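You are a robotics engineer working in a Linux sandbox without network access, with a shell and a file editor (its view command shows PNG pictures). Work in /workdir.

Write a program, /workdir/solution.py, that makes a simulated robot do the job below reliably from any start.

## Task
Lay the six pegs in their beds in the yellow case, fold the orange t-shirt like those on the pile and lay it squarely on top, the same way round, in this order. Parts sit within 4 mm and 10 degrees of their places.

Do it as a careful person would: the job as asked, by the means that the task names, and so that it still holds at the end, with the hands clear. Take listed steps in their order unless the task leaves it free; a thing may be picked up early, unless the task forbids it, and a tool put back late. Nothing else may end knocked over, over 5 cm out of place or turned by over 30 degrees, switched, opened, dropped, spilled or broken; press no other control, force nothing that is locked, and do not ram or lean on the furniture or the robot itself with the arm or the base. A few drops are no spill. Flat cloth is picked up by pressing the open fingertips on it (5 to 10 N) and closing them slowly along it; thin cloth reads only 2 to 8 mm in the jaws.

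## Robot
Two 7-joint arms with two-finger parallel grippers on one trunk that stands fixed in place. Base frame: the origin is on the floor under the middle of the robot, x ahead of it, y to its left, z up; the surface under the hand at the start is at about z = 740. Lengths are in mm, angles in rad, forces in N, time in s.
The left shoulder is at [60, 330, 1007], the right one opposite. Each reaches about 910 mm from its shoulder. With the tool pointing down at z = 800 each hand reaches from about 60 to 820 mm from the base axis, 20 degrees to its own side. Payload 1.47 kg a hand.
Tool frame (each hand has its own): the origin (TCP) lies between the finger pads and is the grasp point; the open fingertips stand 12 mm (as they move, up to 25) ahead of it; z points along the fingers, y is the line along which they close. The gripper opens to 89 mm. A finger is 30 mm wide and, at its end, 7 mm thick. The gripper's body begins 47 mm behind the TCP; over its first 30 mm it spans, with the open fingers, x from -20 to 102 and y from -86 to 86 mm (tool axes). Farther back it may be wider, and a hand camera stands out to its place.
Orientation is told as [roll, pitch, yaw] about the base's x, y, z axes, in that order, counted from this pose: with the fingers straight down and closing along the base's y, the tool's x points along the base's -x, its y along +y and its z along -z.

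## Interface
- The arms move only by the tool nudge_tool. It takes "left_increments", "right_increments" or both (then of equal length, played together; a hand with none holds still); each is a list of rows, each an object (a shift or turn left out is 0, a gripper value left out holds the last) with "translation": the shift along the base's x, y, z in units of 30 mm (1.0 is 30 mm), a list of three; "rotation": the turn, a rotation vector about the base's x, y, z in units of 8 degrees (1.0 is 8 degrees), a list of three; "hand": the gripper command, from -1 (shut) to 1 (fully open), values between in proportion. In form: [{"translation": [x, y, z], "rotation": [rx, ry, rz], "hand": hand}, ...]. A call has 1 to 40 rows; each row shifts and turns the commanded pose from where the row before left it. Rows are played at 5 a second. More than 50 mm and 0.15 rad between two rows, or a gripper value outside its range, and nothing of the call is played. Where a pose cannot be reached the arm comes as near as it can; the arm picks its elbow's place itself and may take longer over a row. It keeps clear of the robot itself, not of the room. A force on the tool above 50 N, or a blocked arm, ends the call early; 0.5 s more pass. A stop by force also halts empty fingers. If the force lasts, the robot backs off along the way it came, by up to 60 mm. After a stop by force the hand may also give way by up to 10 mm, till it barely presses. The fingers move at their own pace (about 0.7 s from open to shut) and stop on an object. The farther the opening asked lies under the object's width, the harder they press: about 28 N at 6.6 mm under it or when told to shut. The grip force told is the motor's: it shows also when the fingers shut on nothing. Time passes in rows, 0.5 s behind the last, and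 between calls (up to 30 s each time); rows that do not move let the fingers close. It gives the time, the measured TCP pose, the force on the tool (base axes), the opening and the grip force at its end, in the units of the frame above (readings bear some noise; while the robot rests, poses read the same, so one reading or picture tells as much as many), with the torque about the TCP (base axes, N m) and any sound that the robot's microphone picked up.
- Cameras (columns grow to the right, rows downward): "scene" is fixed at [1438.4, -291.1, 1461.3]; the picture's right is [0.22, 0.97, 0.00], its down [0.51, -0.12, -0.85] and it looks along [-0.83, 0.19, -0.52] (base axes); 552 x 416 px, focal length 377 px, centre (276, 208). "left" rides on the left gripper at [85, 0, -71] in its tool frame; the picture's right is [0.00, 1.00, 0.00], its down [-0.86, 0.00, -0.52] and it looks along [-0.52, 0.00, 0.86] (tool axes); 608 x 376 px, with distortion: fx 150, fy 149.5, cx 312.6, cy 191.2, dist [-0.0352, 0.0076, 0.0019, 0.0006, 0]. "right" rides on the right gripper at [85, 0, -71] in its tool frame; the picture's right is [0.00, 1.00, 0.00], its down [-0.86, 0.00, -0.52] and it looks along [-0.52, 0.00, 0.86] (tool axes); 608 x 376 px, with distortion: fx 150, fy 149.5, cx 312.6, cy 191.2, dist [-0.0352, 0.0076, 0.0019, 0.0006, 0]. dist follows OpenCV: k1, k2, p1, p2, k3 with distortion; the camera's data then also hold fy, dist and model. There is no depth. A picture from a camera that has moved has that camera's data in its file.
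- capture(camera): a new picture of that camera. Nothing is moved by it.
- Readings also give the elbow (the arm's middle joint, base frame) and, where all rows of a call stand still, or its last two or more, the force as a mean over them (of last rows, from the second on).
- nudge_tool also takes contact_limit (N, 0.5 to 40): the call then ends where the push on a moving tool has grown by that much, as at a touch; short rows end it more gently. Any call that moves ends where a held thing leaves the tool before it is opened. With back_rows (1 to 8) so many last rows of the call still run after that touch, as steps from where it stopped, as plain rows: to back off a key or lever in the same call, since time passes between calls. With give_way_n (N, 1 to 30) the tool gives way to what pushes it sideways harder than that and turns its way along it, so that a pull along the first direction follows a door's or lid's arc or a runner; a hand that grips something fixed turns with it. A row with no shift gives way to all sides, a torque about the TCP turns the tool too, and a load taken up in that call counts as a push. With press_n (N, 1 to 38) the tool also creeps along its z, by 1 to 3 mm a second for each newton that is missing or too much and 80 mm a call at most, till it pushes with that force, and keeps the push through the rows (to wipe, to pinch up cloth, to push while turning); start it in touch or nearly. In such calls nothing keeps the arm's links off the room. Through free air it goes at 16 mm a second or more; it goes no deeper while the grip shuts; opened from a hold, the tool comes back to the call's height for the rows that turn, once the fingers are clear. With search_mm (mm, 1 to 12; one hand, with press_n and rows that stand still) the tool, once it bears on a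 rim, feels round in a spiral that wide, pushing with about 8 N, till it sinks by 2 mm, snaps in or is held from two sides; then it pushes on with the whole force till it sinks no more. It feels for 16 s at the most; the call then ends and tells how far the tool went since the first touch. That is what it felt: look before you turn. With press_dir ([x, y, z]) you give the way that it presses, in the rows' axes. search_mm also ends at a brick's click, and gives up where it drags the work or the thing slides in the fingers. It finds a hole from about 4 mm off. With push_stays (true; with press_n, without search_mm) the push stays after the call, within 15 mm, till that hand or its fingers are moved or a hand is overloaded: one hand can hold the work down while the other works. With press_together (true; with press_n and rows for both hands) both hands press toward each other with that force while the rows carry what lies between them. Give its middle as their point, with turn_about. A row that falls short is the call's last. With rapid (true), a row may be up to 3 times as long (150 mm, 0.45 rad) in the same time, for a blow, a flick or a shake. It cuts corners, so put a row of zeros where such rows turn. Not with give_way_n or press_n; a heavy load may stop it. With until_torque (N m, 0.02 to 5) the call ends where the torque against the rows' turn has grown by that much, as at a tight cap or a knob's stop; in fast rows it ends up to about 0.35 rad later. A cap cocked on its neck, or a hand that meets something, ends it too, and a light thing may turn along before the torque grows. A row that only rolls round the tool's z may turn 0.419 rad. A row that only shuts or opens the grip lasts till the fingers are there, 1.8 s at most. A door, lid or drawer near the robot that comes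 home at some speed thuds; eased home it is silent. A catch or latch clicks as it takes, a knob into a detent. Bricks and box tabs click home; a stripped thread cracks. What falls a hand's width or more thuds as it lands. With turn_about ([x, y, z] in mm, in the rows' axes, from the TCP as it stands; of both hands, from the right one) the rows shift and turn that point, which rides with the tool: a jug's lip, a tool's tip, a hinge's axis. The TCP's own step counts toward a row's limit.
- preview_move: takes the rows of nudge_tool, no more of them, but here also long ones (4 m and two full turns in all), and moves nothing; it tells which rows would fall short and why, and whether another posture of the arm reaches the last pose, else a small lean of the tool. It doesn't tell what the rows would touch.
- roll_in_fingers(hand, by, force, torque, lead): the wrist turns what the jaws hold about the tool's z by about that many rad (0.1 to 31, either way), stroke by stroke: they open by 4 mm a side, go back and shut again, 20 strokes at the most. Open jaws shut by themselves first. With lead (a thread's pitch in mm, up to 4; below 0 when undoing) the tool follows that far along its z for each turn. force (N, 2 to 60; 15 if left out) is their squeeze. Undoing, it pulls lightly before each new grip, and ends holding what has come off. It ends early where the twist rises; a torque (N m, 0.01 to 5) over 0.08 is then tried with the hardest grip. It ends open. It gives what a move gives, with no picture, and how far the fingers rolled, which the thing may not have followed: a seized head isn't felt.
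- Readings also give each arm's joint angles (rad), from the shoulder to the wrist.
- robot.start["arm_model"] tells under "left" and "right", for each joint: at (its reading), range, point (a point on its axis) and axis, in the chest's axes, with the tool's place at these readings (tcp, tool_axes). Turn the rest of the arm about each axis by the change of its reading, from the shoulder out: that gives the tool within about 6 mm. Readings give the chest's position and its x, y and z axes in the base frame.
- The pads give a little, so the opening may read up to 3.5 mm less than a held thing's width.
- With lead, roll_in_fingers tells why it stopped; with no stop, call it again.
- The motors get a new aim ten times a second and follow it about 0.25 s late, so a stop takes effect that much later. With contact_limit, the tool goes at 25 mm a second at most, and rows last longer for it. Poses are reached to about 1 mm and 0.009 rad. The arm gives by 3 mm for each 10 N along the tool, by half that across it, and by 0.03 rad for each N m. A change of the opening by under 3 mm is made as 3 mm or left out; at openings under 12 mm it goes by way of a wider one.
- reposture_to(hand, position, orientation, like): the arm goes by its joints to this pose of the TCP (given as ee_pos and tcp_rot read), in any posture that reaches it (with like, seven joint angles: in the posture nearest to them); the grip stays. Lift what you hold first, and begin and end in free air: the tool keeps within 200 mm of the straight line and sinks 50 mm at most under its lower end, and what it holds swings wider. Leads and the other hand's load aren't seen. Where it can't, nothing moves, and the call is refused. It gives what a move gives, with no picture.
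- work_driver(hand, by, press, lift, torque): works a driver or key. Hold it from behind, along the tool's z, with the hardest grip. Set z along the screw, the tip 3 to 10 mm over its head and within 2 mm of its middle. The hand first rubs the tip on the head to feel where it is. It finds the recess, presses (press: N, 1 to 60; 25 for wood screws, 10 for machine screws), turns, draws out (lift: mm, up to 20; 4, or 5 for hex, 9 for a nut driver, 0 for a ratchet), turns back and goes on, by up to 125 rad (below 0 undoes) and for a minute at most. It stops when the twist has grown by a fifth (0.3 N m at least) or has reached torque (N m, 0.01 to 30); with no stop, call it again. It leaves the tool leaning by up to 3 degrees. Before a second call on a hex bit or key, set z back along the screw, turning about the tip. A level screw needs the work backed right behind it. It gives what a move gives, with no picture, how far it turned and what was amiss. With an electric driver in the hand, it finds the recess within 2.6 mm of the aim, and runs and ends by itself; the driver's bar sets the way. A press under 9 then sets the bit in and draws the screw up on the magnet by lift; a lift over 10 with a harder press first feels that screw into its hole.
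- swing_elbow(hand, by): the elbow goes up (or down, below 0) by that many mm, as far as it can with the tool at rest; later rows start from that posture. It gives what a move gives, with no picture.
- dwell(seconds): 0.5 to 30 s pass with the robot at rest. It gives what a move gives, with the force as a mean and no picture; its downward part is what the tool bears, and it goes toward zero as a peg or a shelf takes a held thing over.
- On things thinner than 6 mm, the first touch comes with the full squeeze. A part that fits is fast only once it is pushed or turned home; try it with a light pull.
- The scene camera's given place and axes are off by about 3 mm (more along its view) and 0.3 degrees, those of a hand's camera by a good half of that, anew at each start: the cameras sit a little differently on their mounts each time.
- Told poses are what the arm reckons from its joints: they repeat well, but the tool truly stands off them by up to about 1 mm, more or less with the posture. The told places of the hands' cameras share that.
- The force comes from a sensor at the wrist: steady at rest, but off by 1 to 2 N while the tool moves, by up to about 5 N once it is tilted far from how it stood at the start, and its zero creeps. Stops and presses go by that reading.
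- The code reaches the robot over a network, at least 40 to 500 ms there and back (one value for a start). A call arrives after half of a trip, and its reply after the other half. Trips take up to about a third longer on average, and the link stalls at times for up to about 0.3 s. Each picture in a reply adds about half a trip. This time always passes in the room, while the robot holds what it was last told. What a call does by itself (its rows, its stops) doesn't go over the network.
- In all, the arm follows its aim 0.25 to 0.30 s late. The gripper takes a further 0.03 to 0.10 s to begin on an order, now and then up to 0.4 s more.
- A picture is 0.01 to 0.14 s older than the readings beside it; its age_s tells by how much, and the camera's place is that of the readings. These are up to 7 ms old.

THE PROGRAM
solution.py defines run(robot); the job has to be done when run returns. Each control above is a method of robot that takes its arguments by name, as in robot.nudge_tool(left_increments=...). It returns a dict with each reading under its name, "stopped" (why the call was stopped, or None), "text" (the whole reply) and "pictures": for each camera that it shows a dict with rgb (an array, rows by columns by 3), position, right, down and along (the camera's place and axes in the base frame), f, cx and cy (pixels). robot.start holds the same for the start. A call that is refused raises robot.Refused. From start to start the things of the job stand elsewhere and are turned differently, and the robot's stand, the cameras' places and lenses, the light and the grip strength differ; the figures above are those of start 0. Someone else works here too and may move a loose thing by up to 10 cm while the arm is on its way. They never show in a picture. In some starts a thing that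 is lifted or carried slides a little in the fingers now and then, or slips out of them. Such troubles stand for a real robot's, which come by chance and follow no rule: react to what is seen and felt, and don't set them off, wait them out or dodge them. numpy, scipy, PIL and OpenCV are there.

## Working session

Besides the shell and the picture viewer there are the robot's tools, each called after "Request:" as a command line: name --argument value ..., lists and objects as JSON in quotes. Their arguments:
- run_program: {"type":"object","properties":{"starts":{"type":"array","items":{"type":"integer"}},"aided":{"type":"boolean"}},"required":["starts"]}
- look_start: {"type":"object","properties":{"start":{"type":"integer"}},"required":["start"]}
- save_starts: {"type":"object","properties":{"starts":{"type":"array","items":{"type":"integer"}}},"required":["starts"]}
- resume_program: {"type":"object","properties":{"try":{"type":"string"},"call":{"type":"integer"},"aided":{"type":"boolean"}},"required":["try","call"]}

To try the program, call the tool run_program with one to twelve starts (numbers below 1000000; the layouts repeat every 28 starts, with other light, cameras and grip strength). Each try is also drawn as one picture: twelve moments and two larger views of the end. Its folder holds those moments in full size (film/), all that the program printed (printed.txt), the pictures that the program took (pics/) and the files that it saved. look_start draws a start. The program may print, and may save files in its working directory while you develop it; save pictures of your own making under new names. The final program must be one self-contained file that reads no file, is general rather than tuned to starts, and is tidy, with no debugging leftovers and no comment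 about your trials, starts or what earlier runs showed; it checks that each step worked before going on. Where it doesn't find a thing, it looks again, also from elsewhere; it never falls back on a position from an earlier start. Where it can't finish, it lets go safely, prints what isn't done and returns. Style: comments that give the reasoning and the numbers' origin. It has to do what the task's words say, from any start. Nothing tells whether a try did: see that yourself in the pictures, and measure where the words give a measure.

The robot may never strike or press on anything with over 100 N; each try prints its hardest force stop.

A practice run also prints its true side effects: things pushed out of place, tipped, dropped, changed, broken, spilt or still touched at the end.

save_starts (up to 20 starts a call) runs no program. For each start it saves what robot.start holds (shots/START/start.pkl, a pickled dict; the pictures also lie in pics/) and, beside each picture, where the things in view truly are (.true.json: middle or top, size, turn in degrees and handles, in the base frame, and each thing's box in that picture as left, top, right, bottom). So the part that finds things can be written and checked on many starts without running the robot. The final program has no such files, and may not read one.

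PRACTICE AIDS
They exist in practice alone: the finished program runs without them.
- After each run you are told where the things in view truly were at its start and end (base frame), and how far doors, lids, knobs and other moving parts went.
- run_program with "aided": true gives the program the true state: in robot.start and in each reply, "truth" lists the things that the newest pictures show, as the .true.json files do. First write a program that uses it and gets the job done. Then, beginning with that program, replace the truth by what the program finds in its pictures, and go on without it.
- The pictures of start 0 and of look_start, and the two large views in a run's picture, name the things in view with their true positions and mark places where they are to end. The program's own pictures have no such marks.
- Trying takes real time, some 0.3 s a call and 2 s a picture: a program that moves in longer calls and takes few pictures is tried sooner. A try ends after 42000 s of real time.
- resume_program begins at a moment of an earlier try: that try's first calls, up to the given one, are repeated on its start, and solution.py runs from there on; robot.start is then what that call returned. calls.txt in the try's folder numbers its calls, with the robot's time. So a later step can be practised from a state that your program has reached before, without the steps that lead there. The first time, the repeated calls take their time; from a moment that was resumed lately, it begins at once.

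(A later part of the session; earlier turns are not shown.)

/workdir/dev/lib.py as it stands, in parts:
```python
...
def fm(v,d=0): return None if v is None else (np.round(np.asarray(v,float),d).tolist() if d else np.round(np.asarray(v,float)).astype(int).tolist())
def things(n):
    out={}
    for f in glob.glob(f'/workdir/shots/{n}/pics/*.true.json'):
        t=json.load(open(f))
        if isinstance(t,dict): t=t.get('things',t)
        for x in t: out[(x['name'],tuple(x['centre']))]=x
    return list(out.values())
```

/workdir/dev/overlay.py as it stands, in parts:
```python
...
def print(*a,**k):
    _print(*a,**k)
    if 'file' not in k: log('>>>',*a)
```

```bash
cd /workdir; for i in 8 9 10 11 12 13; do echo "#### e$i"; cat dev/e$i.py; done; ls runs; cat dev/montage.py dev/crops.py dev/showcap.py
```

```text
#### e8
def release(b,hs,away,w=24):
    b.path({h:[(b.pos(h)+[0,0,2],None,w),(b.pos(h)+[0,0,4],None,w),(b.pos(h)+[0,0,6],None,w),(b.pos(h)+away+[0,0,30],None,w),(b.pos(h)+away+[0,0,70],None,w)] for h in hs})
def arc(h,start,end,R0,R1,rise,n=6,drop=14):
    out=[];rv=Rot.from_matrix(R1@R0.T).as_rotvec()
    for t in np.linspace(0,1,n+1)[1:]:
        T=Rot.from_rotvec(rv*t).as_matrix()@R0
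        q=start+(end-start)*(1-np.cos(np.pi*t))/2+[0,0,rise*np.sin(np.pi*t)+drop*t+2]
        T=lean2(h,q+[0,0,25],T)
        out.append((q-T[:,2]*25,T,None))
    return out
def peek(b,yc,name='a'):
    b.path({'left':[(V(500,yc+10,1000),lean2('left',V(500,yc,1000),axis_rot([1,0,0],10)@inward('left',0)),89)],'right':[(V(450,yc-280,1000),down(-225),36)]})
    save_top(b,b.look('left'),yc,name)
def run(robot):
    b=Bot(robot); yc=-42
    o=V(743,-40,740);u=unit([0.012,1,0]);v=np.cross([0,0,1],u)
    P=lambda a,c,z=0:o+u*a+v*c+[0,0,z]
    half=88
    for s,edge in ((1,172),(-1,188)):
        far,near=('left','right') if s>0 else ('right','left')
        R={far:down(-180),near:inward(near,15)}
        pts={far:(136,22),near:(edge-20,285)}
        b.path({h:[(P(SIDE[h]*150,pts[h][1],220),down(-180+SIDE[h]*45),36),(P(s*a,c,130),lean2(h,P(s*a,c,130),R[h]),36)] for h,(a,c) in pts.items()})
        pinch2(b,{h:(P(s*a,c),R[h]) for h,(a,c) in pts.items()})
        b.path({h:arc(h,P(s*a,c),P(s*(2*half-a+6),c),R[h],axis_rot([1,0,0],s*25)@R[h] if h==far else inward(h,30),0.7*(a-half)) for h,(a,c) in pts.items()},step=25)
        release(b,SIDE,-u*s*15)
        peek(b,yc)
    R={h:inward(h,15) for h in SIDE}
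    b.path({h:[(P(SIDE[h]*62,8,130),lean2(h,P(SIDE[h]*62,8,130),R[h]),36)] for h in SIDE})
    pinch2(b,{h:(P(SIDE[h]*62,6),R[h]) for h in SIDE})
    b.path({h:arc(h,P(SIDE[h]*62,6),P(SIDE[h]*62,362),R[h],axis_rot([0,1,0],-30)@R[h],130,n=8,drop=18) for h in SIDE},step=30)
    release(b,SIDE,v*15)
    peek(b,yc)
    b.path({'left':[(V(450,yc+300,1000),None,None)],'right':[(P(0,360,150),down(-270),50)]})
    pinch2(b,{'right':(P(0,358),down(-270))},w=50)
    b.look('right')
    b.path({'right':[(P(0,330,110),None,None),(P(0,220,270),None,None)]})
    b.look('scene')
    pile=V(695,-417,787)
    turn(b,'right',pile+[60,0,270],-270,-90)
    b.look('scene')
    R=axis_rot([0,1,0],-30)@down(-90)
    b.path({'right':[(q-lean2('right',q,R)[:,2]*25,lean2('right',q,R),None) for q in (pile+[95,0,215],pile+[85,0,180],pile+[20,0,125],pile+[-45,0,65],pile+[-75,0,20])]},step=25)
    b.look('scene')
    release(b,['right'],V(-20,0,0),w=30)
    b.move('right',V(660,-417,950),lean2('right',V(660,-417,950),down(-180)),w=89)
    save_top(b,b.look('right'),-417,'p');b.look('scene')
#### e9
def release(b,hs,away,w=24):
    b.path({h:[(b.pos(h)+[0,0,2],None,w),(b.pos(h)+[0,0,4],None,w),(b.pos(h)+[0,0,6],None,w),(b.pos(h)+away+[0,0,30],None,w),(b.pos(h)+away+[0,0,70],None,w)] for h in hs})
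def arc(h,start,end,R0,R1,rise,n=6,drop=14):
    out=[];rv=Rot.from_matrix(R1@R0.T).as_rotvec()
    for t in np.linspace(0,1,n+1)[1:]:
        T=Rot.from_rotvec(rv*t).as_matrix()@R0
        q=start+(end-start)*(1-np.cos(np.pi*t))/2+[0,0,rise*np.sin(np.pi*t)+drop*t+2]
        T=lean2(h,q+[0,0,25],T)
        out.append((q-T[:,2]*25,T,None))
    return out
def peek(b,yc,name='a'):
    b.path({'left':[(V(500,yc+10,1000),lean2('left',V(500,yc,1000),axis_rot([1,0,0],10)@inward('left',0)),89)],'right':[(V(450,yc-280,1000),down(-225),36)]})
    save_top(b,b.look('left'),yc,name)
def run(robot):
    b=Bot(robot); yc=-42
    o=V(743,-48,740);v=unit([-371,-9,0]);u=np.cross(v,[0,0,1])
    P=lambda a,c,z=0:o+u*a+v*c+[0,0,z]
    log(fm(b.shirt['own_corners']),fm(b.shirt['neck']),u)
    half=88
    for s,edge in ((1,186),(-1,172)):
        far,near=('left','right') if s>0 else ('right','left')
        R={far:down(-180),near:inward(near,15)}
        pts={far:(136,22),near:(edge-16,285)}
        ex={far:4,near:22}
        b.path({h:[(P(SIDE[h]*150,pts[h][1]+40,200),lean2(h,P(SIDE[h]*150,pts[h][1]+40,200),down(-180+SIDE[h]*45)),36),(P(s*a,c,130),lean2(h,P(s*a,c,130),R[h]),36)] for h,(a,c) in pts.items()})
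        pinch2(b,{h:(P(s*a,c),R[h]) for h,(a,c) in pts.items()})
        b.path({h:arc(h,P(s*a,c),P(s*(2*(half+ex[h])-a),c),R[h],axis_rot([1,0,0],s*25)@R[h] if h==far else inward(h,30),0.7*(a-half-ex[h])+5) for h,(a,c) in pts.items()},step=25)
        release(b,SIDE,-u*s*15)
        peek(b,yc)
    R={h:inward(h,15) for h in SIDE}
    b.path({h:[(P(SIDE[h]*66,8,130),lean2(h,P(SIDE[h]*66,8,130),R[h]),36)] for h in SIDE})
    pinch2(b,{h:(P(SIDE[h]*66,6),R[h]) for h in SIDE})
    b.path({h:arc(h,P(SIDE[h]*66,6),P(SIDE[h]*66,352),R[h],axis_rot([0,1,0],-15)@R[h],130,n=8,drop=18) for h in SIDE},step=30)
    release(b,SIDE,v*15)
    peek(b,yc)
    b.path({'left':[(V(450,yc+300,900),inward('left',45),None)],'right':[(P(0,360,150),down(-270),70)]})
    pinch2(b,{'right':(P(0,345),down(-270))},w=70)
    b.look('left')
    b.path({'right':[(P(0,325,110),None,None),(P(0,220,270),None,None)]})
    b.look('scene');b.look('left')
    pile=V(695,-417,787)
    turn(b,'right',pile+[60,0,270],-270,-90)
    b.look('scene')
    R=axis_rot([0,1,0],-20)@down(-90)
    b.path({'right':[(q-lean2('right',q,R)[:,2]*25,lean2('right',q,R),None) for q in (pile+[105,0,215],pile+[90,0,170],pile+[20,0,125],pile+[-40,0,65],pile+[-62,0,22])]},step=25)
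    b.look('scene')
    release(b,['right'],V(-20,0,0),w=30)
    b.move('right',V(660,-417,950),lean2('right',V(660,-417,950),down(-180)),w=89)
    save_top(b,b.look('right'),-417,'p');b.look('scene')
#### e10
def run(robot):
    b=Bot(robot); yc=-42
    c=V(533,-64,740)
    b.path({'left':[(V(520,yc+200,880),inward('left',45),None)],'right':[(c+[0,0,150],down(-270),56)]})
    pinch2(b,{'right':(c,down(-270))},w=56)
    b.look('left')
    b.path({'right':[(c+[-15,0,100],None,None),(c+[-80,0,200],None,None),(c+[-110,0,270],None,None)]},step=30)
    b.look('scene');b.look('left')
    pile=V(695,-417,787)
    turn(b,'right',V(560,-150,1080),-270,-180)
    turn(b,'right',pile+[-100,0,280],-180,-90)
    b.look('scene')
    R=down(-90)
    b.path({'right':[(q-lean2('right',q,R)[:,2]*25,lean2('right',q,R),None) for q in (pile+[-110,0,195],pile+[-85,0,160],pile+[-10,0,110],pile+[45,0,55],pile+[72,0,15])]},step=25)
    b.look('scene')
    release(b,['right'],V(30,0,-15),w=30)
    b.move('right',V(660,-417,950),lean2('right',V(660,-417,950),down(-180)),w=89)
    save_top(b,b.look('right'),-417,'p');b.look('scene')
#### e11
def run(robot):
    b=Bot(robot); yc=-42
    c=V(458,-66,740)
    R={h:down(-180) for h in SIDE}
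    T={'left':c+[0,72,0],'right':c+[0,-72,0]}
    R={h:inward(h,0) for h in SIDE}
    R={'left':axis_rot([1,0,0],-25)@down(-180),'right':axis_rot([1,0,0],25)@down(-180)}
    b.path({h:[(T[h]+[0,SIDE[h]*50,130],R[h],50)] for h in SIDE})
    pinch2(b,{h:(T[h],R[h]) for h in SIDE},w=50)
    b.look('scene')
    def at(h,q,R): 
        Q=lean2(h,q+[0,0,25],R); return (q-Q[:,2]*25,Q,None)
    b.path({h:[at(h,T[h]+[0,0,12],R[h]),at(h,T[h]+[237,0,12],R[h])] for h in SIDE},step=25)
    release(b,['left'],V(0,25,0),w=34)
    b.move('left',V(600,60,950),lean2('left',V(600,60,950),inward('left',0)),w=89)
    b.look('left')
    pile=V(695,-417,787)
    Rr=down(-180)
    b.path({'right':[at('right',q,Rr) for q in (V(695,-220,800),V(695,-290,835),V(695,-380,830),V(695,-450,812),V(695,-490,802))]},step=25)
    b.look('scene')
    release(b,['right'],V(0,-25,-10),w=34)
    b.move('right',V(660,-417,950),lean2('right',V(660,-417,950),down(-180)),w=89)
    save_top(b,b.look('right'),-417,'p');b.look('scene')
#### e12
def at(h,q,R): 
    Q=lean2(h,q+[0,0,25],R); return (q-Q[:,2]*25,Q,None)
def push(b,x,y0,y1,yaw):
    R=down(yaw); s=np.sign(y1-y0)
    b.path({'right':[(V(x,y0-s*24,900),lean2('right',V(x,y0-s*24,900),R),89),(V(x,y0-s*24,790),R,89),(V(x,y0-s*24,760),R,89)]})
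    b.move('right',V(x,y0-s*24,748),step=5,contact_limit=3)
    z=b.pos('right')[2]+2.0
    b.path({'right':[(V(x,y0-s*24,z),R,89),(V(x,y0-s*14,z),R,89),(V(x,y0-s*4,z),R,89),(V(x,y1-s*15,z),R,89)]},step=20)
    b.path({'right':[(V(x,y1-s*25,z),R,89),(V(x,y1-s*30,900),R,89)]})
def run(robot):
    b=Bot(robot); yc=-42
    b.path({'left':[(V(450,250,1000),None,None)],'right':[(V(600,-450,1000),down(-270),89)]})
    push(b,680,-525,-235,-270)
    b.move('right',V(660,-130,950),lean2('right',V(660,-130,950),down(-180)),w=89)
    save_top(b,b.look('right'),-130,'p')
    for k,t in b.things.items(): log(t)
    c=V(452,-66,740)
    T={'left':c+[0,72,0],'right':c+[0,-72,0]}
    R={'left':axis_rot([1,0,0],-25)@down(-180),'right':axis_rot([1,0,0],25)@down(-180)}
    b.path({'right':[(T['right']+[0,-50,190],R['right'],50)]})
    b.path({h:[(T[h]+[0,SIDE[h]*50,130],R[h],50)] for h in SIDE})
    pinch2(b,{h:(T[h],R[h]) for h in SIDE},w=50)
    b.path({h:[at(h,T[h]+[0,SIDE[h]*3,60],R[h]),at(h,T[h]+[0,SIDE[h]*3,130],R[h])] for h in SIDE},step=25)
    b.look('scene');b.look('left')
    pile=V(695,-127,787)
    b.path({h:[at(h,pile+[-20,SIDE[h]*75,85],R[h]),at(h,pile+[-15,SIDE[h]*75,50],R[h]),at(h,pile+[0,SIDE[h]*75,10],R[h])] for h in SIDE},step=25)
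    b.look('scene')
    b.path({h:[(b.pos(h)+[0,0,2],None,30),(b.pos(h)+[0,0,4],None,30),(b.pos(h)+[0,0,6],None,30),(b.pos(h)+[0,SIDE[h]*25,25],None,30),(b.pos(h)+[-30,SIDE[h]*40,90],None,30)] for h in SIDE})
    b.move('left',V(450,250,1000),down(-180))
    b.move('right',V(660,-130,950),lean2('right',V(660,-130,950),down(-180)),w=89)
    save_top(b,b.look('right'),-130,'p');b.look('scene')
#### e13
def run(robot):
    b=Bot(robot); yc=-42
    T={'left':V(385,-10,740),'right':V(392,-124,740)}
    R={h:inward(h,12) for h in SIDE}
    b.path({h:[(T[h]+[0,SIDE[h]*30,130],R[h],56)] for h in SIDE})
    pinch2(b,{h:(T[h],R[h]) for h in SIDE},w=56)
    b.path({h:[(b.pos(h)+[0,0,3],None,0),(b.pos(h)+[0,0,4],None,0)] for h in SIDE})
    b.look('left')
    b.path({h:[at(h,T[h]+[20,SIDE[h]*2,80],R[h]),at(h,T[h]+[90,SIDE[h]*3,160],R[h]),at(h,T[h]+[120,SIDE[h]*3,230],R[h])] for h in SIDE},step=25)
    b.look('scene');b.look('left')
    x0=370
    b.path({h:[at(h,V(x0+x,T[h][1]+SIDE[h]*3,740+z),R[h]) for x,z in ((0,230),(0,230),(0,185),(25,150),(80,120),(125,75),(152,35),(160,12))] for h in SIDE},step=25)
    b.look('scene')
    release(b,SIDE,V(25,0,0),w=30)
    peek(b,yc);b.look('scene')
002_start1
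004_start0
005_start0
006_start0
006_start12
006_start21
007_start1
007_start16
007_start25
007_start6
008_start1
008_start16
008_start25
008_start6
009_start6
010_start6
011_start6
012_start6
013_start6
014_start6
015_start6
016_start6
017_start0
017_start10
017_start12
017_start17
017_start19
017_start2
017_start4
017_start8
018_start10
018_start12
018_start17
018_start26
018_start4
018_start8
019_start1
019_start12
019_start17
019_start24
019_start8
import sys,cv2,numpy as np
def montage(files,out,cols=3,scale=1.0,labels=None):
    ims=[cv2.imread(f) if isinstance(f,str) else f for f in files]
    ims=[cv2.resize(i,None,fx=scale,fy=scale,interpolation=cv2.INTER_CUBIC if scale>1 else cv2.INTER_AREA) for i in ims]
    h=max(i.shape[0] for i in ims);w=max(i.shape[1] for i in ims)
    rows=(len(ims)+cols-1)//cols
    M=np.zeros((rows*h,cols*w,3),np.uint8)
    for k,i in enumerate(ims):
        y,x=k//cols*h,k%cols*w
        M[y:y+i.shape[0],x:x+i.shape[1]]=i
        l=labels[k] if labels else (files[k][-34:] if isinstance(files[k],str) else str(k))
        cv2.putText(M,str(l),(x+3,y+14),0,0.5,(0,0,0),3);cv2.putText(M,str(l),(x+3,y+14),0,0.5,(0,255,255),1)
    cv2.imwrite(out,M)
if __name__=='__main__':
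    montage(sys.argv[4:],sys.argv[1],int(sys.argv[2]),float(sys.argv[3]))
"""crop each picture around the orange cloth and tile them"""
import sys,cv2,numpy as np
def crop(f,S=400):
    im=cv2.imread(f); h=cv2.cvtColor(im,cv2.COLOR_BGR2HSV)
    m=((h[...,0]<14)|(h[...,0]>175))&(h[...,1]>165)&(h[...,2]>45)
    m=cv2.morphologyEx(m.astype(np.uint8),cv2.MORPH_OPEN,np.ones((3,3),np.uint8))
    n,l,st,_=cv2.connectedComponentsWithStats(cv2.dilate(m,np.ones((7,7),np.uint8)))
    if n>1:
        x,y,w,hh,_=st[1+np.argmax(st[1:,4])]; r=int(max(w,hh)*0.65+14); cx,cy=x+w//2,y+hh//2
        im=cv2.copyMakeBorder(im,r,r,r,r,cv2.BORDER_CONSTANT)[cy:cy+2*r,cx:cx+2*r]
    im=cv2.resize(im,(S,S),interpolation=cv2.INTER_CUBIC if im.shape[0]<S else cv2.INTER_AREA)
    t='/'.join(f.split('/')[1::len(f.split('/'))-2]) if f.count('/')>1 else f
    cv2.putText(im,t[-34:],(3,13),0,0.42,(0,0,0),3);cv2.putText(im,t[-34:],(3,13),0,0.42,(0,255,255),1)
    return im
if __name__=='__main__':
    cols=int(sys.argv[1]);S=int(sys.argv[2]);a=[crop(f,S) for f in sys.argv[3:]]
    while len(a)%cols: a.append(np.zeros_like(a[0]))
    cv2.imwrite('tmp/m1.png',np.vstack([np.hstack(a[i:i+cols]) for i in range(0,len(a),cols)]))
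"""showcap.py OUT files... : rectified views round the peg under the hand with truth drawn"""
import sys,pickle,numpy as np,cv2
sys.path.insert(0,'dev')
src=''.join(open(f).read() for f in sorted(__import__('glob').glob('dev/src/*.py')))
exec(src)
def load(f):
    p,t,w=pickle.load(open(f,'rb')); return Picture(p),t,w
def rect(f,z,half=70,pitch=0.35,centre=None):
    pic,truth,who=load(f)
    pegs=[t for t in truth if 'storm' in t['name']]
    # the point under the tips
    tip=pic.position+pic.axes.T@np.array([0,0.86*85*1+(-0.52)*(-71-25)*-1*-1,0])*0
    fwd=pic.axes[2]*0.86-pic.axes[1]*0.52; xax=-pic.axes[1]*0.86-pic.axes[2]*0.52
    tip=pic.position+fwd*96-xax*85
    c=tip[:2] if centre is None else centre
    g=Grid(c-half,c+half,pitch)
    im=np.nan_to_num(g.view(pic,pic.rgb,z)).astype(np.uint8).copy()
    for t in pegs:
        pose=vec(t['centre'][:2],t['yaw'])
        P=(placed(box(76,19),pose)[:,::-1]-g.low[::-1])/pitch
        cv2.polylines(im,[np.round(P).astype(np.int32)],True,(255,0,0),1)
        a=(placed([(30,0)],pose)[0][::-1]-g.low[::-1])/pitch
        cv2.circle(im,tuple(np.round(a).astype(int)),3,(255,0,0),-1)
    cv2.putText(im,f.split('/')[-2][4:]+' '+f[-7:-4]+' '+who[0],(3,14),0,0.45,(255,255,255),1)
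    return im[:,:,::-1]
if __name__=='__main__':
    ims=[rect(a.split('@')[0],float(a.split('@')[1])) for a in sys.argv[2:]]
    s=min(i.shape[0] for i in ims); ims=[i[:s,:s] for i in ims]
    while len(ims)%3: ims.append(ims[0]*0)
    cv2.imwrite(sys.argv[1],np.vstack([np.hstack(ims[i:i+3]) for i in range(0,len(ims),3)]))
```

View /workdir/start0/pics/000_scene.png

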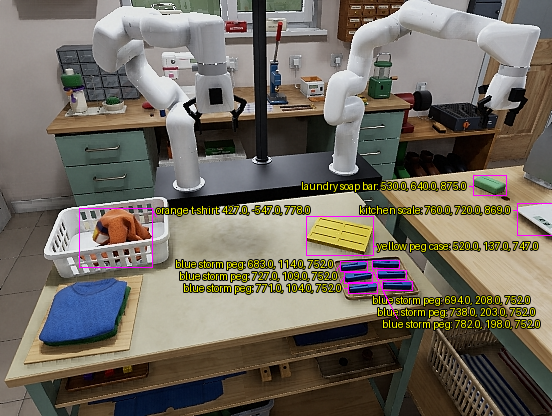

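```bash
cd /workdir; cat > tmp/a.py <<'E'
exec(open('dev/lib.py').read())
for t in things(0): print(t)
for n in range(28):
    T=things(n); d={}
    for t in T: d.setdefault(t['name'],t)
    print(n,*[f"{k.split()[-1][:6]}:{fm(v['centre'][:2])},{v['yaw']:.0f}" for k,v in d.items() if any(s in k for s in ('shirt','case','basket','board','tray','pile'))])
E
python3 tmp/a.py | cut -c1-330; ls runs/019_start1 runs/019_start1/* | head -30; tail -5 runs/019_start1/log.txt
```

```text
{'name': 'yellow peg case', 'centre': [520.0, 137.0, 747.0], 'size': [184.0, 140.0, 15.0], 'yaw': -125.0, 'tilt': 0, 'foot_top_z': [740.0, 755.0], 'box': [77, 126, 160, 203]}
{'name': 'blue storm peg', 'centre': [683.0, 114.0, 752.0], 'size': [76.0, 19.0, 16.0], 'yaw': 89.0, 'tilt': 0, 'foot_top_z': [744.0, 760.0], 'box': [136, 211, 163, 218]}
{'name': 'blue storm peg', 'centre': [694.0, 208.0, 752.0], 'size': [76.0, 19.0, 16.0], 'yaw': 76.0, 'tilt': 0, 'foot_top_z': [744.0, 760.0], 'box': [163, 212, 173, 220]}
{'name': 'blue storm peg', 'centre': [727.0, 109.0, 752.0], 'size': [76.0, 19.0, 16.0], 'yaw': -93.0, 'tilt': 0, 'foot_top_z': [744.0, 760.0], 'box': [141, 221, 168, 227]}
{'name': 'blue storm peg', 'centre': [738.0, 203.0, 752.0], 'size': [76.0, 19.0, 16.0], 'yaw': -103.0, 'tilt': 0, 'foot_top_z': [744.0, 760.0], 'box': [168, 221, 179, 229]}
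{'name': 'blue storm peg', 'centre': [771.0, 104.0, 752.0], 'size': [76.0, 19.0, 16.0], 'yaw': 87.0, 'tilt': 0, 'foot_top_z': [744.0, 760.0], 'box': [147, 230, 172, 236]}
{'name': 'blue storm peg', 'centre': [782.0, 198.0, 752.0], 'size': [76.0, 19.0, 16.0], 'yaw': 78.0, 'tilt': 0, 'foot_top_z': [744.0, 760.0], 'box': [173, 231, 184, 238]}
{'name': 'orange t-shirt', 'centre': [427.0, -547.0, 778.0], 'corners': [[466.0, -659.0, 753.0], [510.0, -480.0, 753.0], [362.0, -467.0, 759.0], [333.0, -596.0, 747.0]], 'top_z': 860.0, 'own_corners': [[522.0, -512.0, 747.0], [430.0, -512.0, 745.0], [356.0, -477.0, 748.0], [464.0, -641.0, 745.0]], 'lies_open': 0.23, 'neck': [334
{'name': 'laundry soap bar', 'centre': [530.0, 640.0, 875.0], 'size': [85.0, 55.0, 30.0], 'yaw': -160.0, 'tilt': 0, 'foot_top_z': [860.0, 890.0], 'box': [279, 172, 319, 217]}
{'name': 'kitchen scale', 'centre': [760.0, 720.0, 869.0], 'size': [170.0, 220.0, 18.0], 'yaw': 0.0, 'tilt': 0, 'foot_top_z': [860.0, 878.0], 'box': [291, 243, 371, 280]}
runs/019_start1/calls.txt
runs/019_start1/cap_003.pkl
runs/019_start1/cap_005.pkl
runs/019_start1/cap_007.pkl
runs/019_start1/cap_009.pkl
runs/019_start1/cap_011.pkl
runs/019_start1/cap_013.pkl
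runs/019_start1/cap_021.pkl
runs/019_start1/cap_028.pkl
runs/019_start1/cap_030.pkl
runs/019_start1/cap_032.pkl
runs/019_start1/cap_040.pkl
runs/019_start1/cap_047.pkl
runs/019_start1/cap_049.pkl
runs/019_start1/cap_051.pkl
runs/019_start1/cap_059.pkl
runs/019_start1/cap_066.pkl
runs/019_start1/cap_068.pkl
runs/019_start1/cap_070.pkl
runs/019_start1/cap_078.pkl
runs/019_start1/cap_085.pkl
runs/019_start1/cap_087.pkl
runs/019_start1/cap_089.pkl
runs/019_start1/cap_097.pkl
runs/019_start1/cap_104.pkl
runs/019_start1/cap_106.pkl
runs/019_start1/cap_108.pkl
runs/019_start1/cap_116.pkl
runs/019_start1/cap_123.pkl
runs/019_start1/cap_126.pkl
#129 run t=224.3 r=7 R=[520, -330, 1075] w88.8 g0 [0, -1, 0] 
#130 cap right run [[528, -318, 747], [436, -314, 745], [363, -277, 748], [466, -445, 745]] [337, -390, 755] 0.23
#131 run t=226.5 r=4 R=[520, -129, 1075] w88.8 g0 [0, 0, 0] 
#132 cap right run [[528, -318, 747], [436, -314, 745], [363, -277, 748], [466, -445, 745]] [337, -390, 755] 0.23
#133 cap scene run [[528, -318, 747], [436, -314, 745], [363, -277, 748], [466, -445, 745]] [337, -390, 755] 0.23Traceback (most recent call last):
  File "/workdir/tmp/a.py", line 6, in <module>
    print(n,*[f"{k.split()[-1][:6]}:{fm(v['centre'][:2])},{v['yaw']:.0f}" for k,v in d.items() if any(s in k for s in ('shirt','case','basket','board','tray','pile'))])
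                                                           ~^^^^^^^
KeyError: 'yaw'
```

```bash
cd /workdir; ls runs/015_start6 runs/015_start6/* runs/012_start6 runs/012_start6/film | head -120; cat runs/015_start6/log.txt | cut -c1-400 | head -60
```

```text
runs/015_start6/calls.txt
runs/015_start6/film.png
runs/015_start6/log.txt
runs/015_start6/printed.txt
runs/015_start6/solution.py
runs/015_start6/top_007_p.png
runs/015_start6/top_020_p.png

runs/012_start6:
calls.txt
film
film.png
log.txt
pics
printed.txt
solution.py
top_007_a.png
top_014_a.png
top_021_a.png
top_035_p.png

runs/012_start6/film:
00_102s.png
01_108s.png
02_116s.png
03_131s.png
04_139s.png
05_147s.png
06_157s.png
07_167s.png
08_170s.png
09_181s.png
10_187s.png
11_188s.png

runs/015_start6:
calls.txt
film
film.png
log.txt
pics
printed.txt
solution.py
top_007_p.png
top_020_p.png

runs/015_start6/film:
00_159s.png
01_172s.png
02_172s.png
03_185s.png
04_195s.png
05_195s.png
06_195s.png
07_195s.png
08_200s.png
09_208s.png
10_208s.png
11_208s.png

runs/015_start6/pics:
094_left.json
094_left.png
102_right.json
102_right.png
110_scene.json
110_scene.png
111_left.json
111_left.png
113_scene.json
113_scene.png
117_right.json
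117_right.png
118_scene.json
118_scene.png
#1 nudge t=162.7 real=5 L=[450, 249, 1000] 88.8 0.1 [0, 0, 1] R=[599, -449, 1001] 88.8 0.0 [0, 0, 0] 
#2 nudge t=165.9 real=5 L=[450, 249, 1000] 88.8 0.1 [0, 0, 1] R=[680, -550, 759] 88.8 0.0 [0, 0, 0] 
#3 nudge t=167.5 real=3 L=[450, 249, 1000] 88.8 0.1 [0, 0, 0] R=[681, -549, 752] 88.8 0.4 [0, 0, 1] stopped in row 3 (right hand): the force on the tool changed by as much as was asked; the 
#4 nudge t=171.7 real=14 L=[450, 249, 1000] 88.8 0.0 [0, 0, 0] R=[680, -250, 754] 88.8 0.1 [0, 0, 0] 
#5 nudge t=174.4 real=5 L=[450, 249, 1000] 88.8 0.1 [0, 0, 0] R=[680, -265, 899] 88.8 0.1 [0, 0, 0] 
#6 nudge t=177.8 real=5 L=[450, 249, 1000] 88.8 0.1 [0, 0, 0] R=[660, -130, 950] 88.8 0.0 [0, 0, 0] 
#7 cap right [[364, -46, 742], [368, -112, 743], [466, -139, 749], [456, 7, 755]] [387, -54, 741] 0.27 779.0
{'name': 'yellow peg case', 'centre': [507.0, 258.0, 747.0], 'size': [184.0, 140.0, 15.0], 'yaw': 43.0, 'tilt': 0, 'foot_top_z': [740.0, 755.0]}
{'name': 'blue storm peg', 'centre': [778.0, 364.0, 752.0], 'size': [76.0, 19.0, 16.0], 'yaw': 80.0, 'tilt': 0, 'foot_top_z': [744.0, 760.0]}
{'name': 'orange t-shirt', 'centre': [470.0, -64.0, 755.0], 'corners': [[379.0, -159.0, 753.0], [559.0, -135.0, 756.0], [545.0, 25.0, 761.0], [359.0, -3.0, 746.0]], 'top_z': 779.0, 'own_corners': [[364.0, -46.0, 742.0], [368.0, -112.0, 743.0], [466.0, -139.0, 749.0], [456.0, 7.0, 755.0]], 'lies_open': 0.27, 'neck': [387.0, -54.0, 741.0]}
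{'name': 'small white clothes basket', 'centre': [427.0, -419.0, 785.0], 'size': [320.0, 242.0, 90.0], 'yaw': 91.0, 'tilt': 0, 'foot_top_z': [740.0, 830.0]}
{'name': 'folded blue t-shirt', 'centre': [693.0, -128.0, 776.0], 'size': [180.0, 199.0, 20.0], 'yaw': 91.0, 'tilt': 0, 'foot_top_z': [766.0, 787.0]}
{'name': 'folded green t-shirt', 'centre': [688.0, -123.0, 756.0], 'size': [180.0, 199.0, 20.0], 'yaw': 89.0, 'tilt': 0, 'foot_top_z': [743.0, 768.0]}
{'name': 't-shirt pile board', 'centre': [688.0, -124.0, 743.0], 'size': [220.0, 250.0, 6.0], 'yaw': 90.0, 'tilt': 0, 'foot_top_z': [740.0, 746.0]}
{'name': 'peg tray', 'centre': [730.0, 320.0, 746.0], 'size': [200.0, 150.0, 13.0], 'yaw': 85.0, 'tilt': 0, 'foot_top_z': [740.0, 753.0]}
{'name': 'blue mailer left front ear', 'centre': [757.0, -416.0, 416.0], 'handles': [[753.0, -438.0, 416.0]], 'moves': 'turns', 'axis': [-1.0, 0.0, 0.0], 'pivot': [759.0, -388.0, 416.0], 'now': -0.0, 'shut_open': [90.0, 0.0]}
{'name': 'blue mailer front wall', 'centre': [758.0, -293.0, 416.0], 'moves': 'turns', 'axis': [0.0, -1.0, 0.0], 'pivot': [726.0, -293.0, 416.0], 'now': 0.0, 'shut_open': [90.0, 0.0]}
{'name': 'blue mailer right front ear', 'centre': [757.0, -171.0, 416.0], 'handles': [[753.0, -149.0, 416.0]], 'moves': 'turns', 'axis': [1.0, 0.0, 0.0], 'pivot': [759.0, -198.0, 416.0], 'now': -0.0, 'shut_open': [90.0, 0.0]}
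#8 nudge t=180.4 real=4 L=[450, 249, 1000] 88.8 0.0 [0, 0, 0] R=[453, -188, 930] 50.0 0.0 [0, 0, 0] 
#9 nudge t=184.5 real=6 L=[451, 57, 870] 50.0 0.0 [-1, -1, 0] R=[451, -188, 871] 50.0 0.0 [0, 0, 0] 
#10 nudge t=186.2 real=7 L=[452, 16, 780] 50.0 0.1 [0, -1, 0] R=[452, -148, 780] 50.0 0.0 [0, 0, 0] 
#11 nudge t=192.7 real=107 L=[453, 9, 771] 6.9 21.7 [0, -1, 7] R=[452, -143, 772] 8.0 6.5 [0, 1, 6] 
#12 nudge t=194.7 real=33 L=[450, 18, 889] 6.4 20.4 [0, -6, 0] R=[451, -150, 890] 7.6 5.1 [0, 6, 0] 
#13 cap scene [[376, 4, 806], [397, -151, 808], [465, -146, 855], [454, 8, 868]] [386, -9, 802] 0.24 888.0
#14 cap left [[375, 3, 807], [397, -151, 809], [465, -146, 855], [454, 8, 868]] [386, -10, 802] 0.24 889.0
#15 nudge t=199.3 real=67 L=[695, -44, 822] 6.4 20.7 [-2, -4, 4] R=[695, -210, 824] 8.0 6.1 [-1, 4, 4] 
#16 cap scene [[605, -61, 788], [614, -210, 783], [704, -209, 794], [699, -54, 801]] [611, -69, 789] 0.28 832.0
#17 nudge t=201.9 real=39 L=[665, 0, 909] 30.4 0.1 [0, -1, 1] R=[665, -254, 910] 30.0 0.0 [0, 0, 0] 
#18 nudge t=204.5 real=5 L=[451, 250, 1000] 30.4 0.2 [0, 0, 1] R=[666, -254, 909] 30.0 0.1 [0, 0, 0] 
#19 nudge t=207.0 real=3 L=[451, 250, 1000] 30.4 0.0 [0, -1, 0] R=[660, -131, 951] 88.8 0.1 [0, 0, 0] 
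#20 cap right [[605, -61, 788], [614, -209, 782], [701, -230, 796], [700, -47, 809]] [610, -69, 788] 0.3 833.0
#21 cap scene [[605, -61, 788], [614, -209, 782], [701, -230, 796], [700, -47, 809]] [610, -69, 788] 0.3 833.0
```

```bash
cd /workdir; ls pics | head; ls shots/0 shots/0/pics; cat > tmp/a.py <<'E'
exec(open('dev/lib.py').read())
for n in range(28):
    T=things(n); d={}
    for t in T: d.setdefault(t['name'],t)
    print(n,*[f"{k.split()[-1][:6]}:{fm(v['centre'][:2])},{v.get('yaw',0):.0f}" for k,v in d.items() if any(s in k for s in ('shirt','case','basket','board','tray','pile'))])
E
python3 tmp/a.py | cut -c1-230; python3 dev/montage.py tmp/m1.png 2 1.3 runs/015_start6/pics/110_scene.png runs/015_start6/pics/113_scene.png runs/015_start6/pics/117_right.png runs/015_start6/top_020_p.png
```

```text
shots/0:
pics
start.pkl

shots/0/pics:
000_left.json
000_left.png
000_left.true.json
000_right.json
000_right.png
000_right.true.json
000_scene.json
000_scene.png
000_scene.true.json
0 case:[520, 137],-125 t-shir:[427, -547],0
1 case:[515, 281],-174 t-shir:[431, -350],0
2 case:[512, 258],-103 t-shir:[430, -408],0 basket:[428, -419],89
3 case:[512, 140],6 t-shir:[417, -474],0 basket:[415, -485],89
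4 case:[468, 246],-112 t-shir:[373, -443],0 basket:[371, -453],86
5 case:[507, 304],149 t-shir:[435, -404],0 basket:[434, -414],92 tray:[738, 298],90
6 case:[507, 258],43 t-shir:[431, -400],0
7 case:[500, 186],-40 t-shir:[425, -480],0
8 case:[588, 186],94 t-shir:[471, -420],0 basket:[469, -431],88
9 case:[533, 225],100 t-shir:[431, -450],0 basket:[430, -460],90
10 case:[507, 335],-68 t-shir:[421, -401],0 tray:[712, 312],99
11 case:[482, 301],-132 t-shir:[435, -404],0
12 case:[489, 119],140 t-shir:[420, -550],0 basket:[418, -561],87
13 case:[503, 307],81 t-shir:[419, -368],0 basket:[416, -378],83 tray:[738, 313],88
14 case:[488, 273],-40 t-shir:[424, -399],0 tray:[715, 306],96
15 case:[467, 143],-58 t-shir:[375, -562],0
16 case:[492, 243],170 t-shir:[431, -400],0 basket:[430, -410],90
17 case:[531, 293],-19 t-shir:[481, -450],0 tray:[765, 256],91 basket:[480, -460],90
18 case:[471, 186],18 t-shir:[372, -424],0 tray:[682, 266],86
19 case:[521, 264],-79 t-shir:[421, -385],0 basket:[418, -396],86
20 case:[451, 238],42 t-shir:[383, -426],0 tray:[682, 260],85 basket:[381, -436],88
21 case:[521, 130],44 t-shir:[422, -544],0
22 case:[533, 204],70 t-shir:[423, -457],0
23 case:[466, 144],-46 t-shir:[381, -550],0
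24 case:[509, 132],78 t-shir:[432, -549],0
25 case:[523, 274],-142 t-shir:[419, -396],0 basket:[417, -407],87
26 case:[473, 308],-122 t-shir:[382, -354],0 basket:[381, -364],90
27 case:[523, 308],-85 t-shir:[417, -366],0 basket:[415, -376],90 t-shir:[693, -355],89 t-shir:[689, -351],88
```

View /workdir/tmp/m1.png

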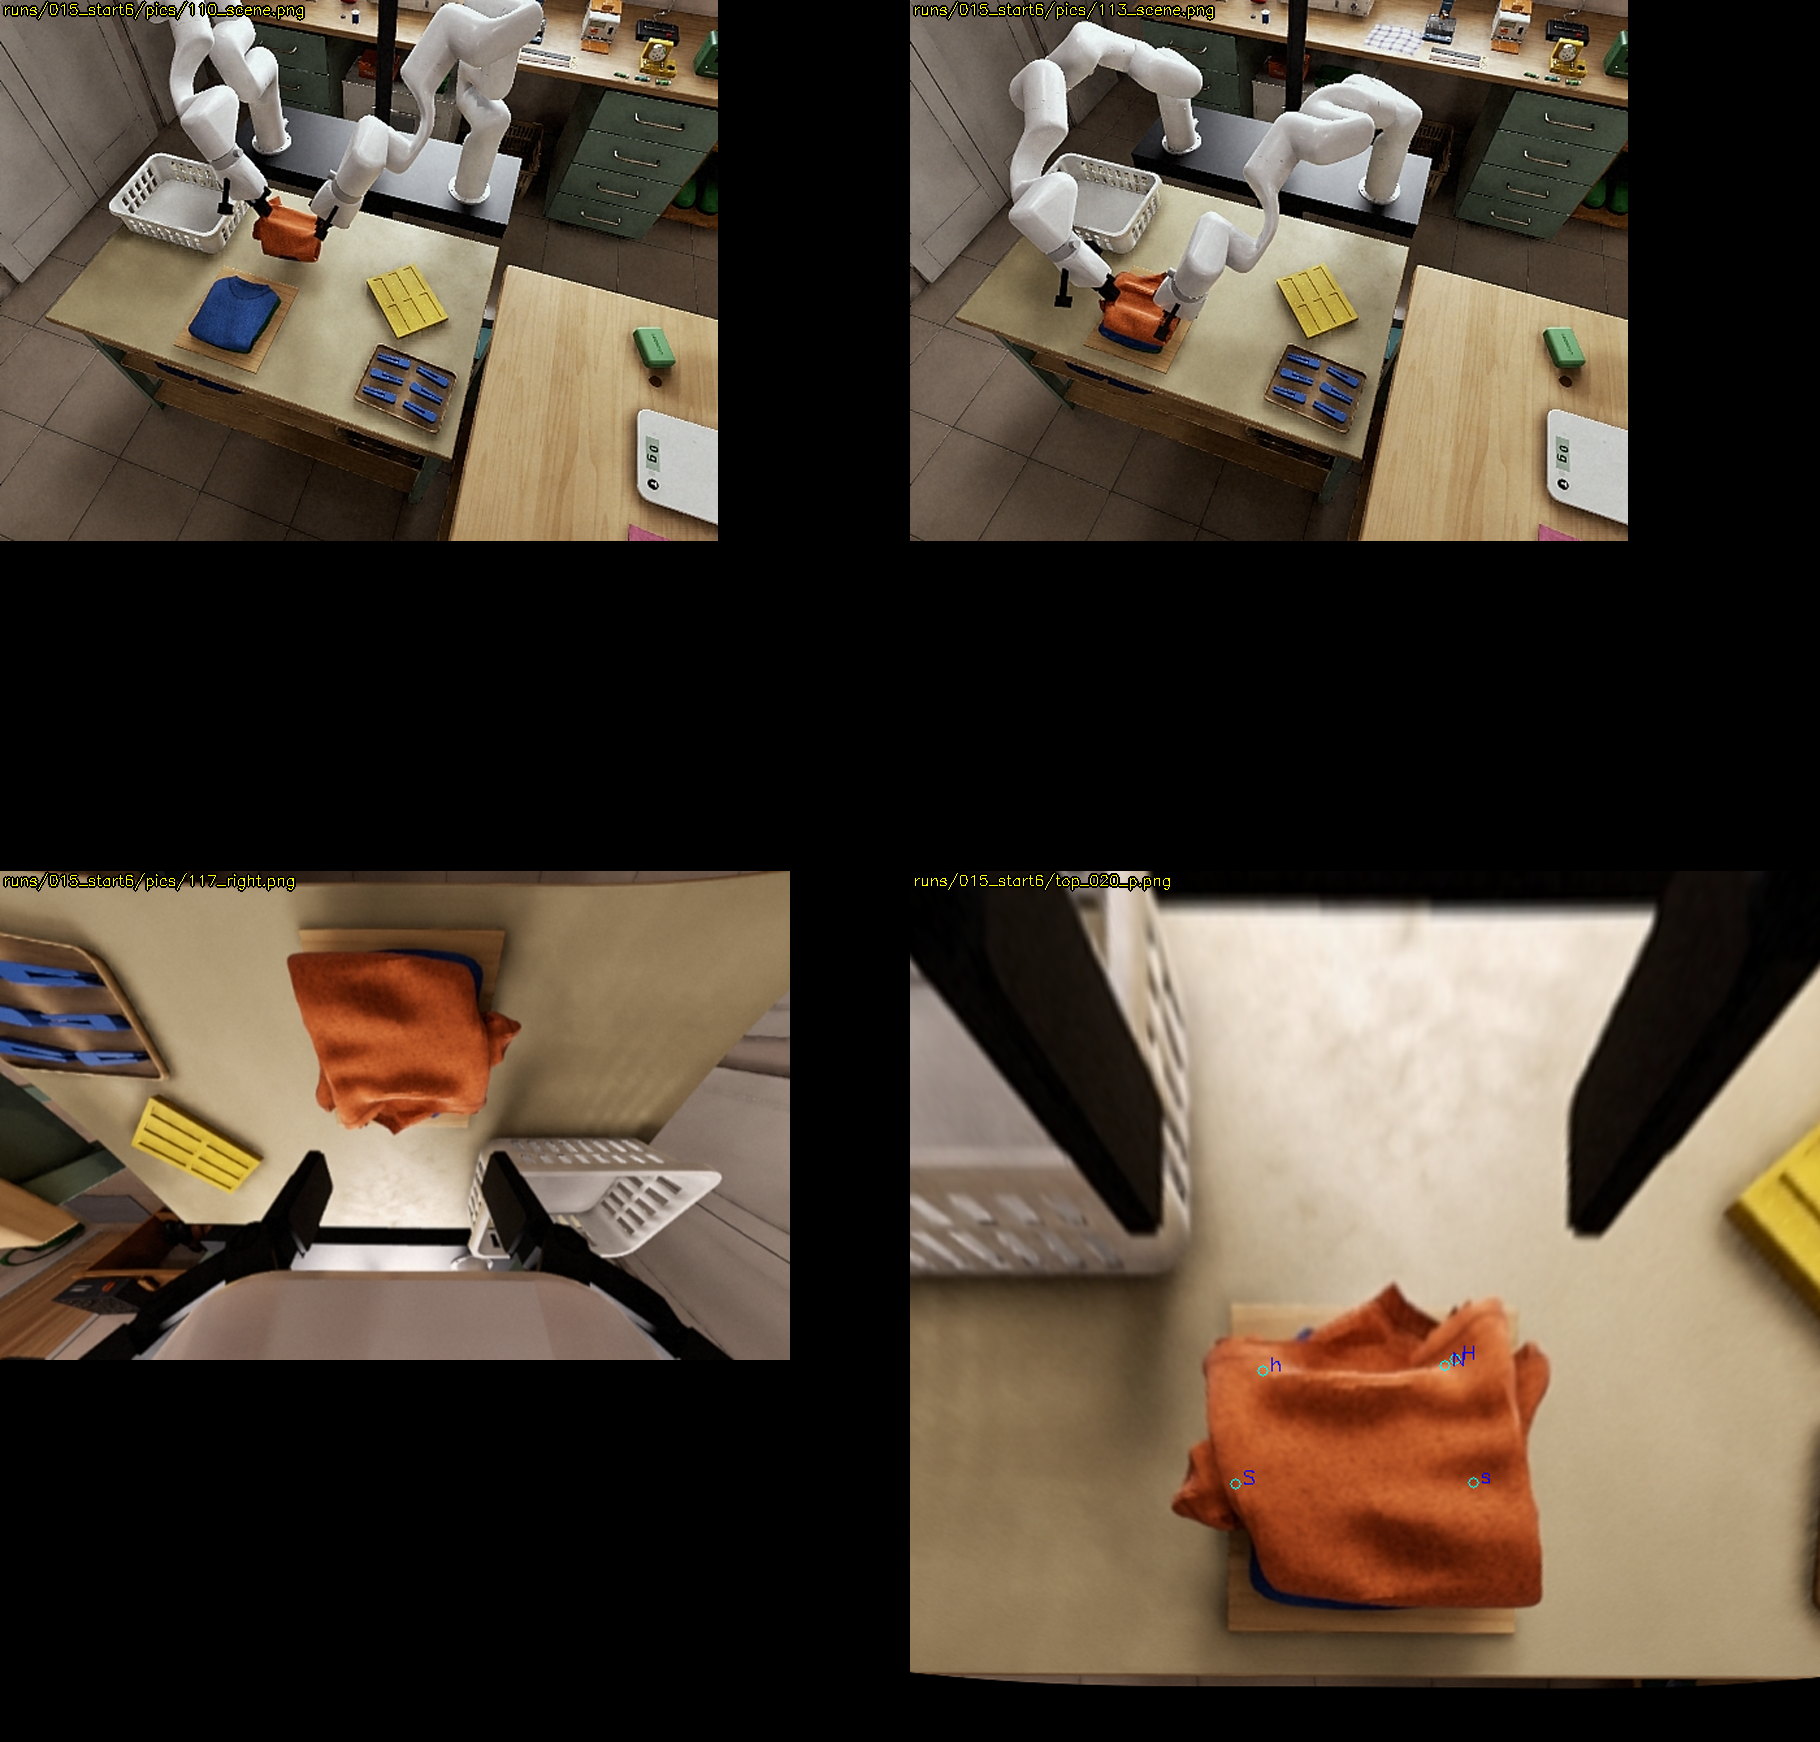

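```bash
cd /workdir; ls runs/010_start6 runs/009_start6 runs/016_start6 runs/016_start6/pics; python3 dev/montage.py tmp/m1.png 3 0.72 runs/009_start6/top*.png runs/010_start6/top*.png runs/012_start6/top_007_a.png runs/012_start6/top_014_a.png runs/012_start6/top_021_a.png runs/016_start6/top*; grep cap runs/012_start6/log.txt | cut -c1-150; grep cap runs/016_start6/log.txt | cut -c1-150
```

```text
runs/009_start6:
calls.txt
film
film.png
log.txt
pics
printed.txt
solution.py
top_017_a.png

runs/010_start6:
calls.txt
film
film.png
log.txt
pics
printed.txt
solution.py
top_012_a.png
top_025_a.png
top_038_a.png

runs/016_start6:
calls.txt
film
film.png
log.txt
pics
printed.txt
solution.py
top_013_a.png

runs/016_start6/pics:
094_left.json
094_left.png
100_left.json
100_left.png
102_scene.json
102_scene.png
103_left.json
103_left.png
105_scene.json
105_scene.png
108_left.json
108_left.png
109_scene.json
109_scene.png
#7 cap left [[737, -13, 750], [749, -161, 751], [487, -211, 741], [451, 10, 767]] [376, -55, 742] 0.7 779.0
#14 cap left [[738, -37, 750], [739, -92, 758], [460, -128, 752], [457, 9, 766]] [380, -52, 742] 0.51 779.0
#21 cap left [[364, -46, 742], [368, -112, 743], [466, -139, 749], [456, 7, 755]] [387, -54, 741] 0.27 779.0
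#25 cap left [[393, -46, 741], [351, -101, 742], [444, -138, 750], [436, 5, 758]] [399, -57, 746] 0.24 787.0
#27 cap scene [[519, -43, 972], [473, -65, 972], [478, -102, 897], [532, 15, 934]] [520, -54, 982] 0.13 1010.0
#28 cap left [[519, -43, 972], [473, -67, 970], [481, -105, 897], [532, 15, 934]] [520, -54, 982] 0.13 1010.0
#30 cap scene [[767, -429, 1023], [805, -395, 1014], [794, -351, 926], [753, -494, 979]] [762, -421, 1034] 0.13 1062.0
#32 cap scene [[640, -426, 799], [643, -346, 802], [747, -342, 822], [657, -486, 804]] [633, -418, 809] 0.21 853.0
#35 cap right [[642, -424, 811], [589, -346, 817], [750, -342, 820], [658, -486, 804]] [627, -418, 812] 0.24 851.0
#36 cap scene [[642, -424, 811], [589, -346, 817], [750, -342, 820], [658, -486, 804]] [627, -418, 812] 0.24 851.0
#5 cap left [[363, -29, 742], [376, -115, 744], [450, -138, 747], [439, 8, 751]] [379, -56, 741] 0.24 777.0
#7 cap scene [[493, -27, 951], [500, -118, 959], [524, -141, 907], [484, -72, 741]] [499, -142, 905] 0.13 998.0
#8 cap left [[492, -26, 951], [500, -119, 959], [523, -141, 907], [484, -72, 741]] [497, -142, 906] 0.13 998.0
#10 cap scene [[510, -25, 749], [517, -118, 755], [488, -145, 765], [352, -65, 741]] [484, -142, 773] 0.27 786.0
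#13 cap left [[519, -30, 770], [540, -118, 770], [479, -145, 767], [352, -63, 741]] [474, -144, 778] 0.33 788.0
#14 cap scene [[519, -30, 770], [540, -118, 770], [479, -145, 767], [352, -63, 741]] [474, -144, 778] 0.33 788.0
```

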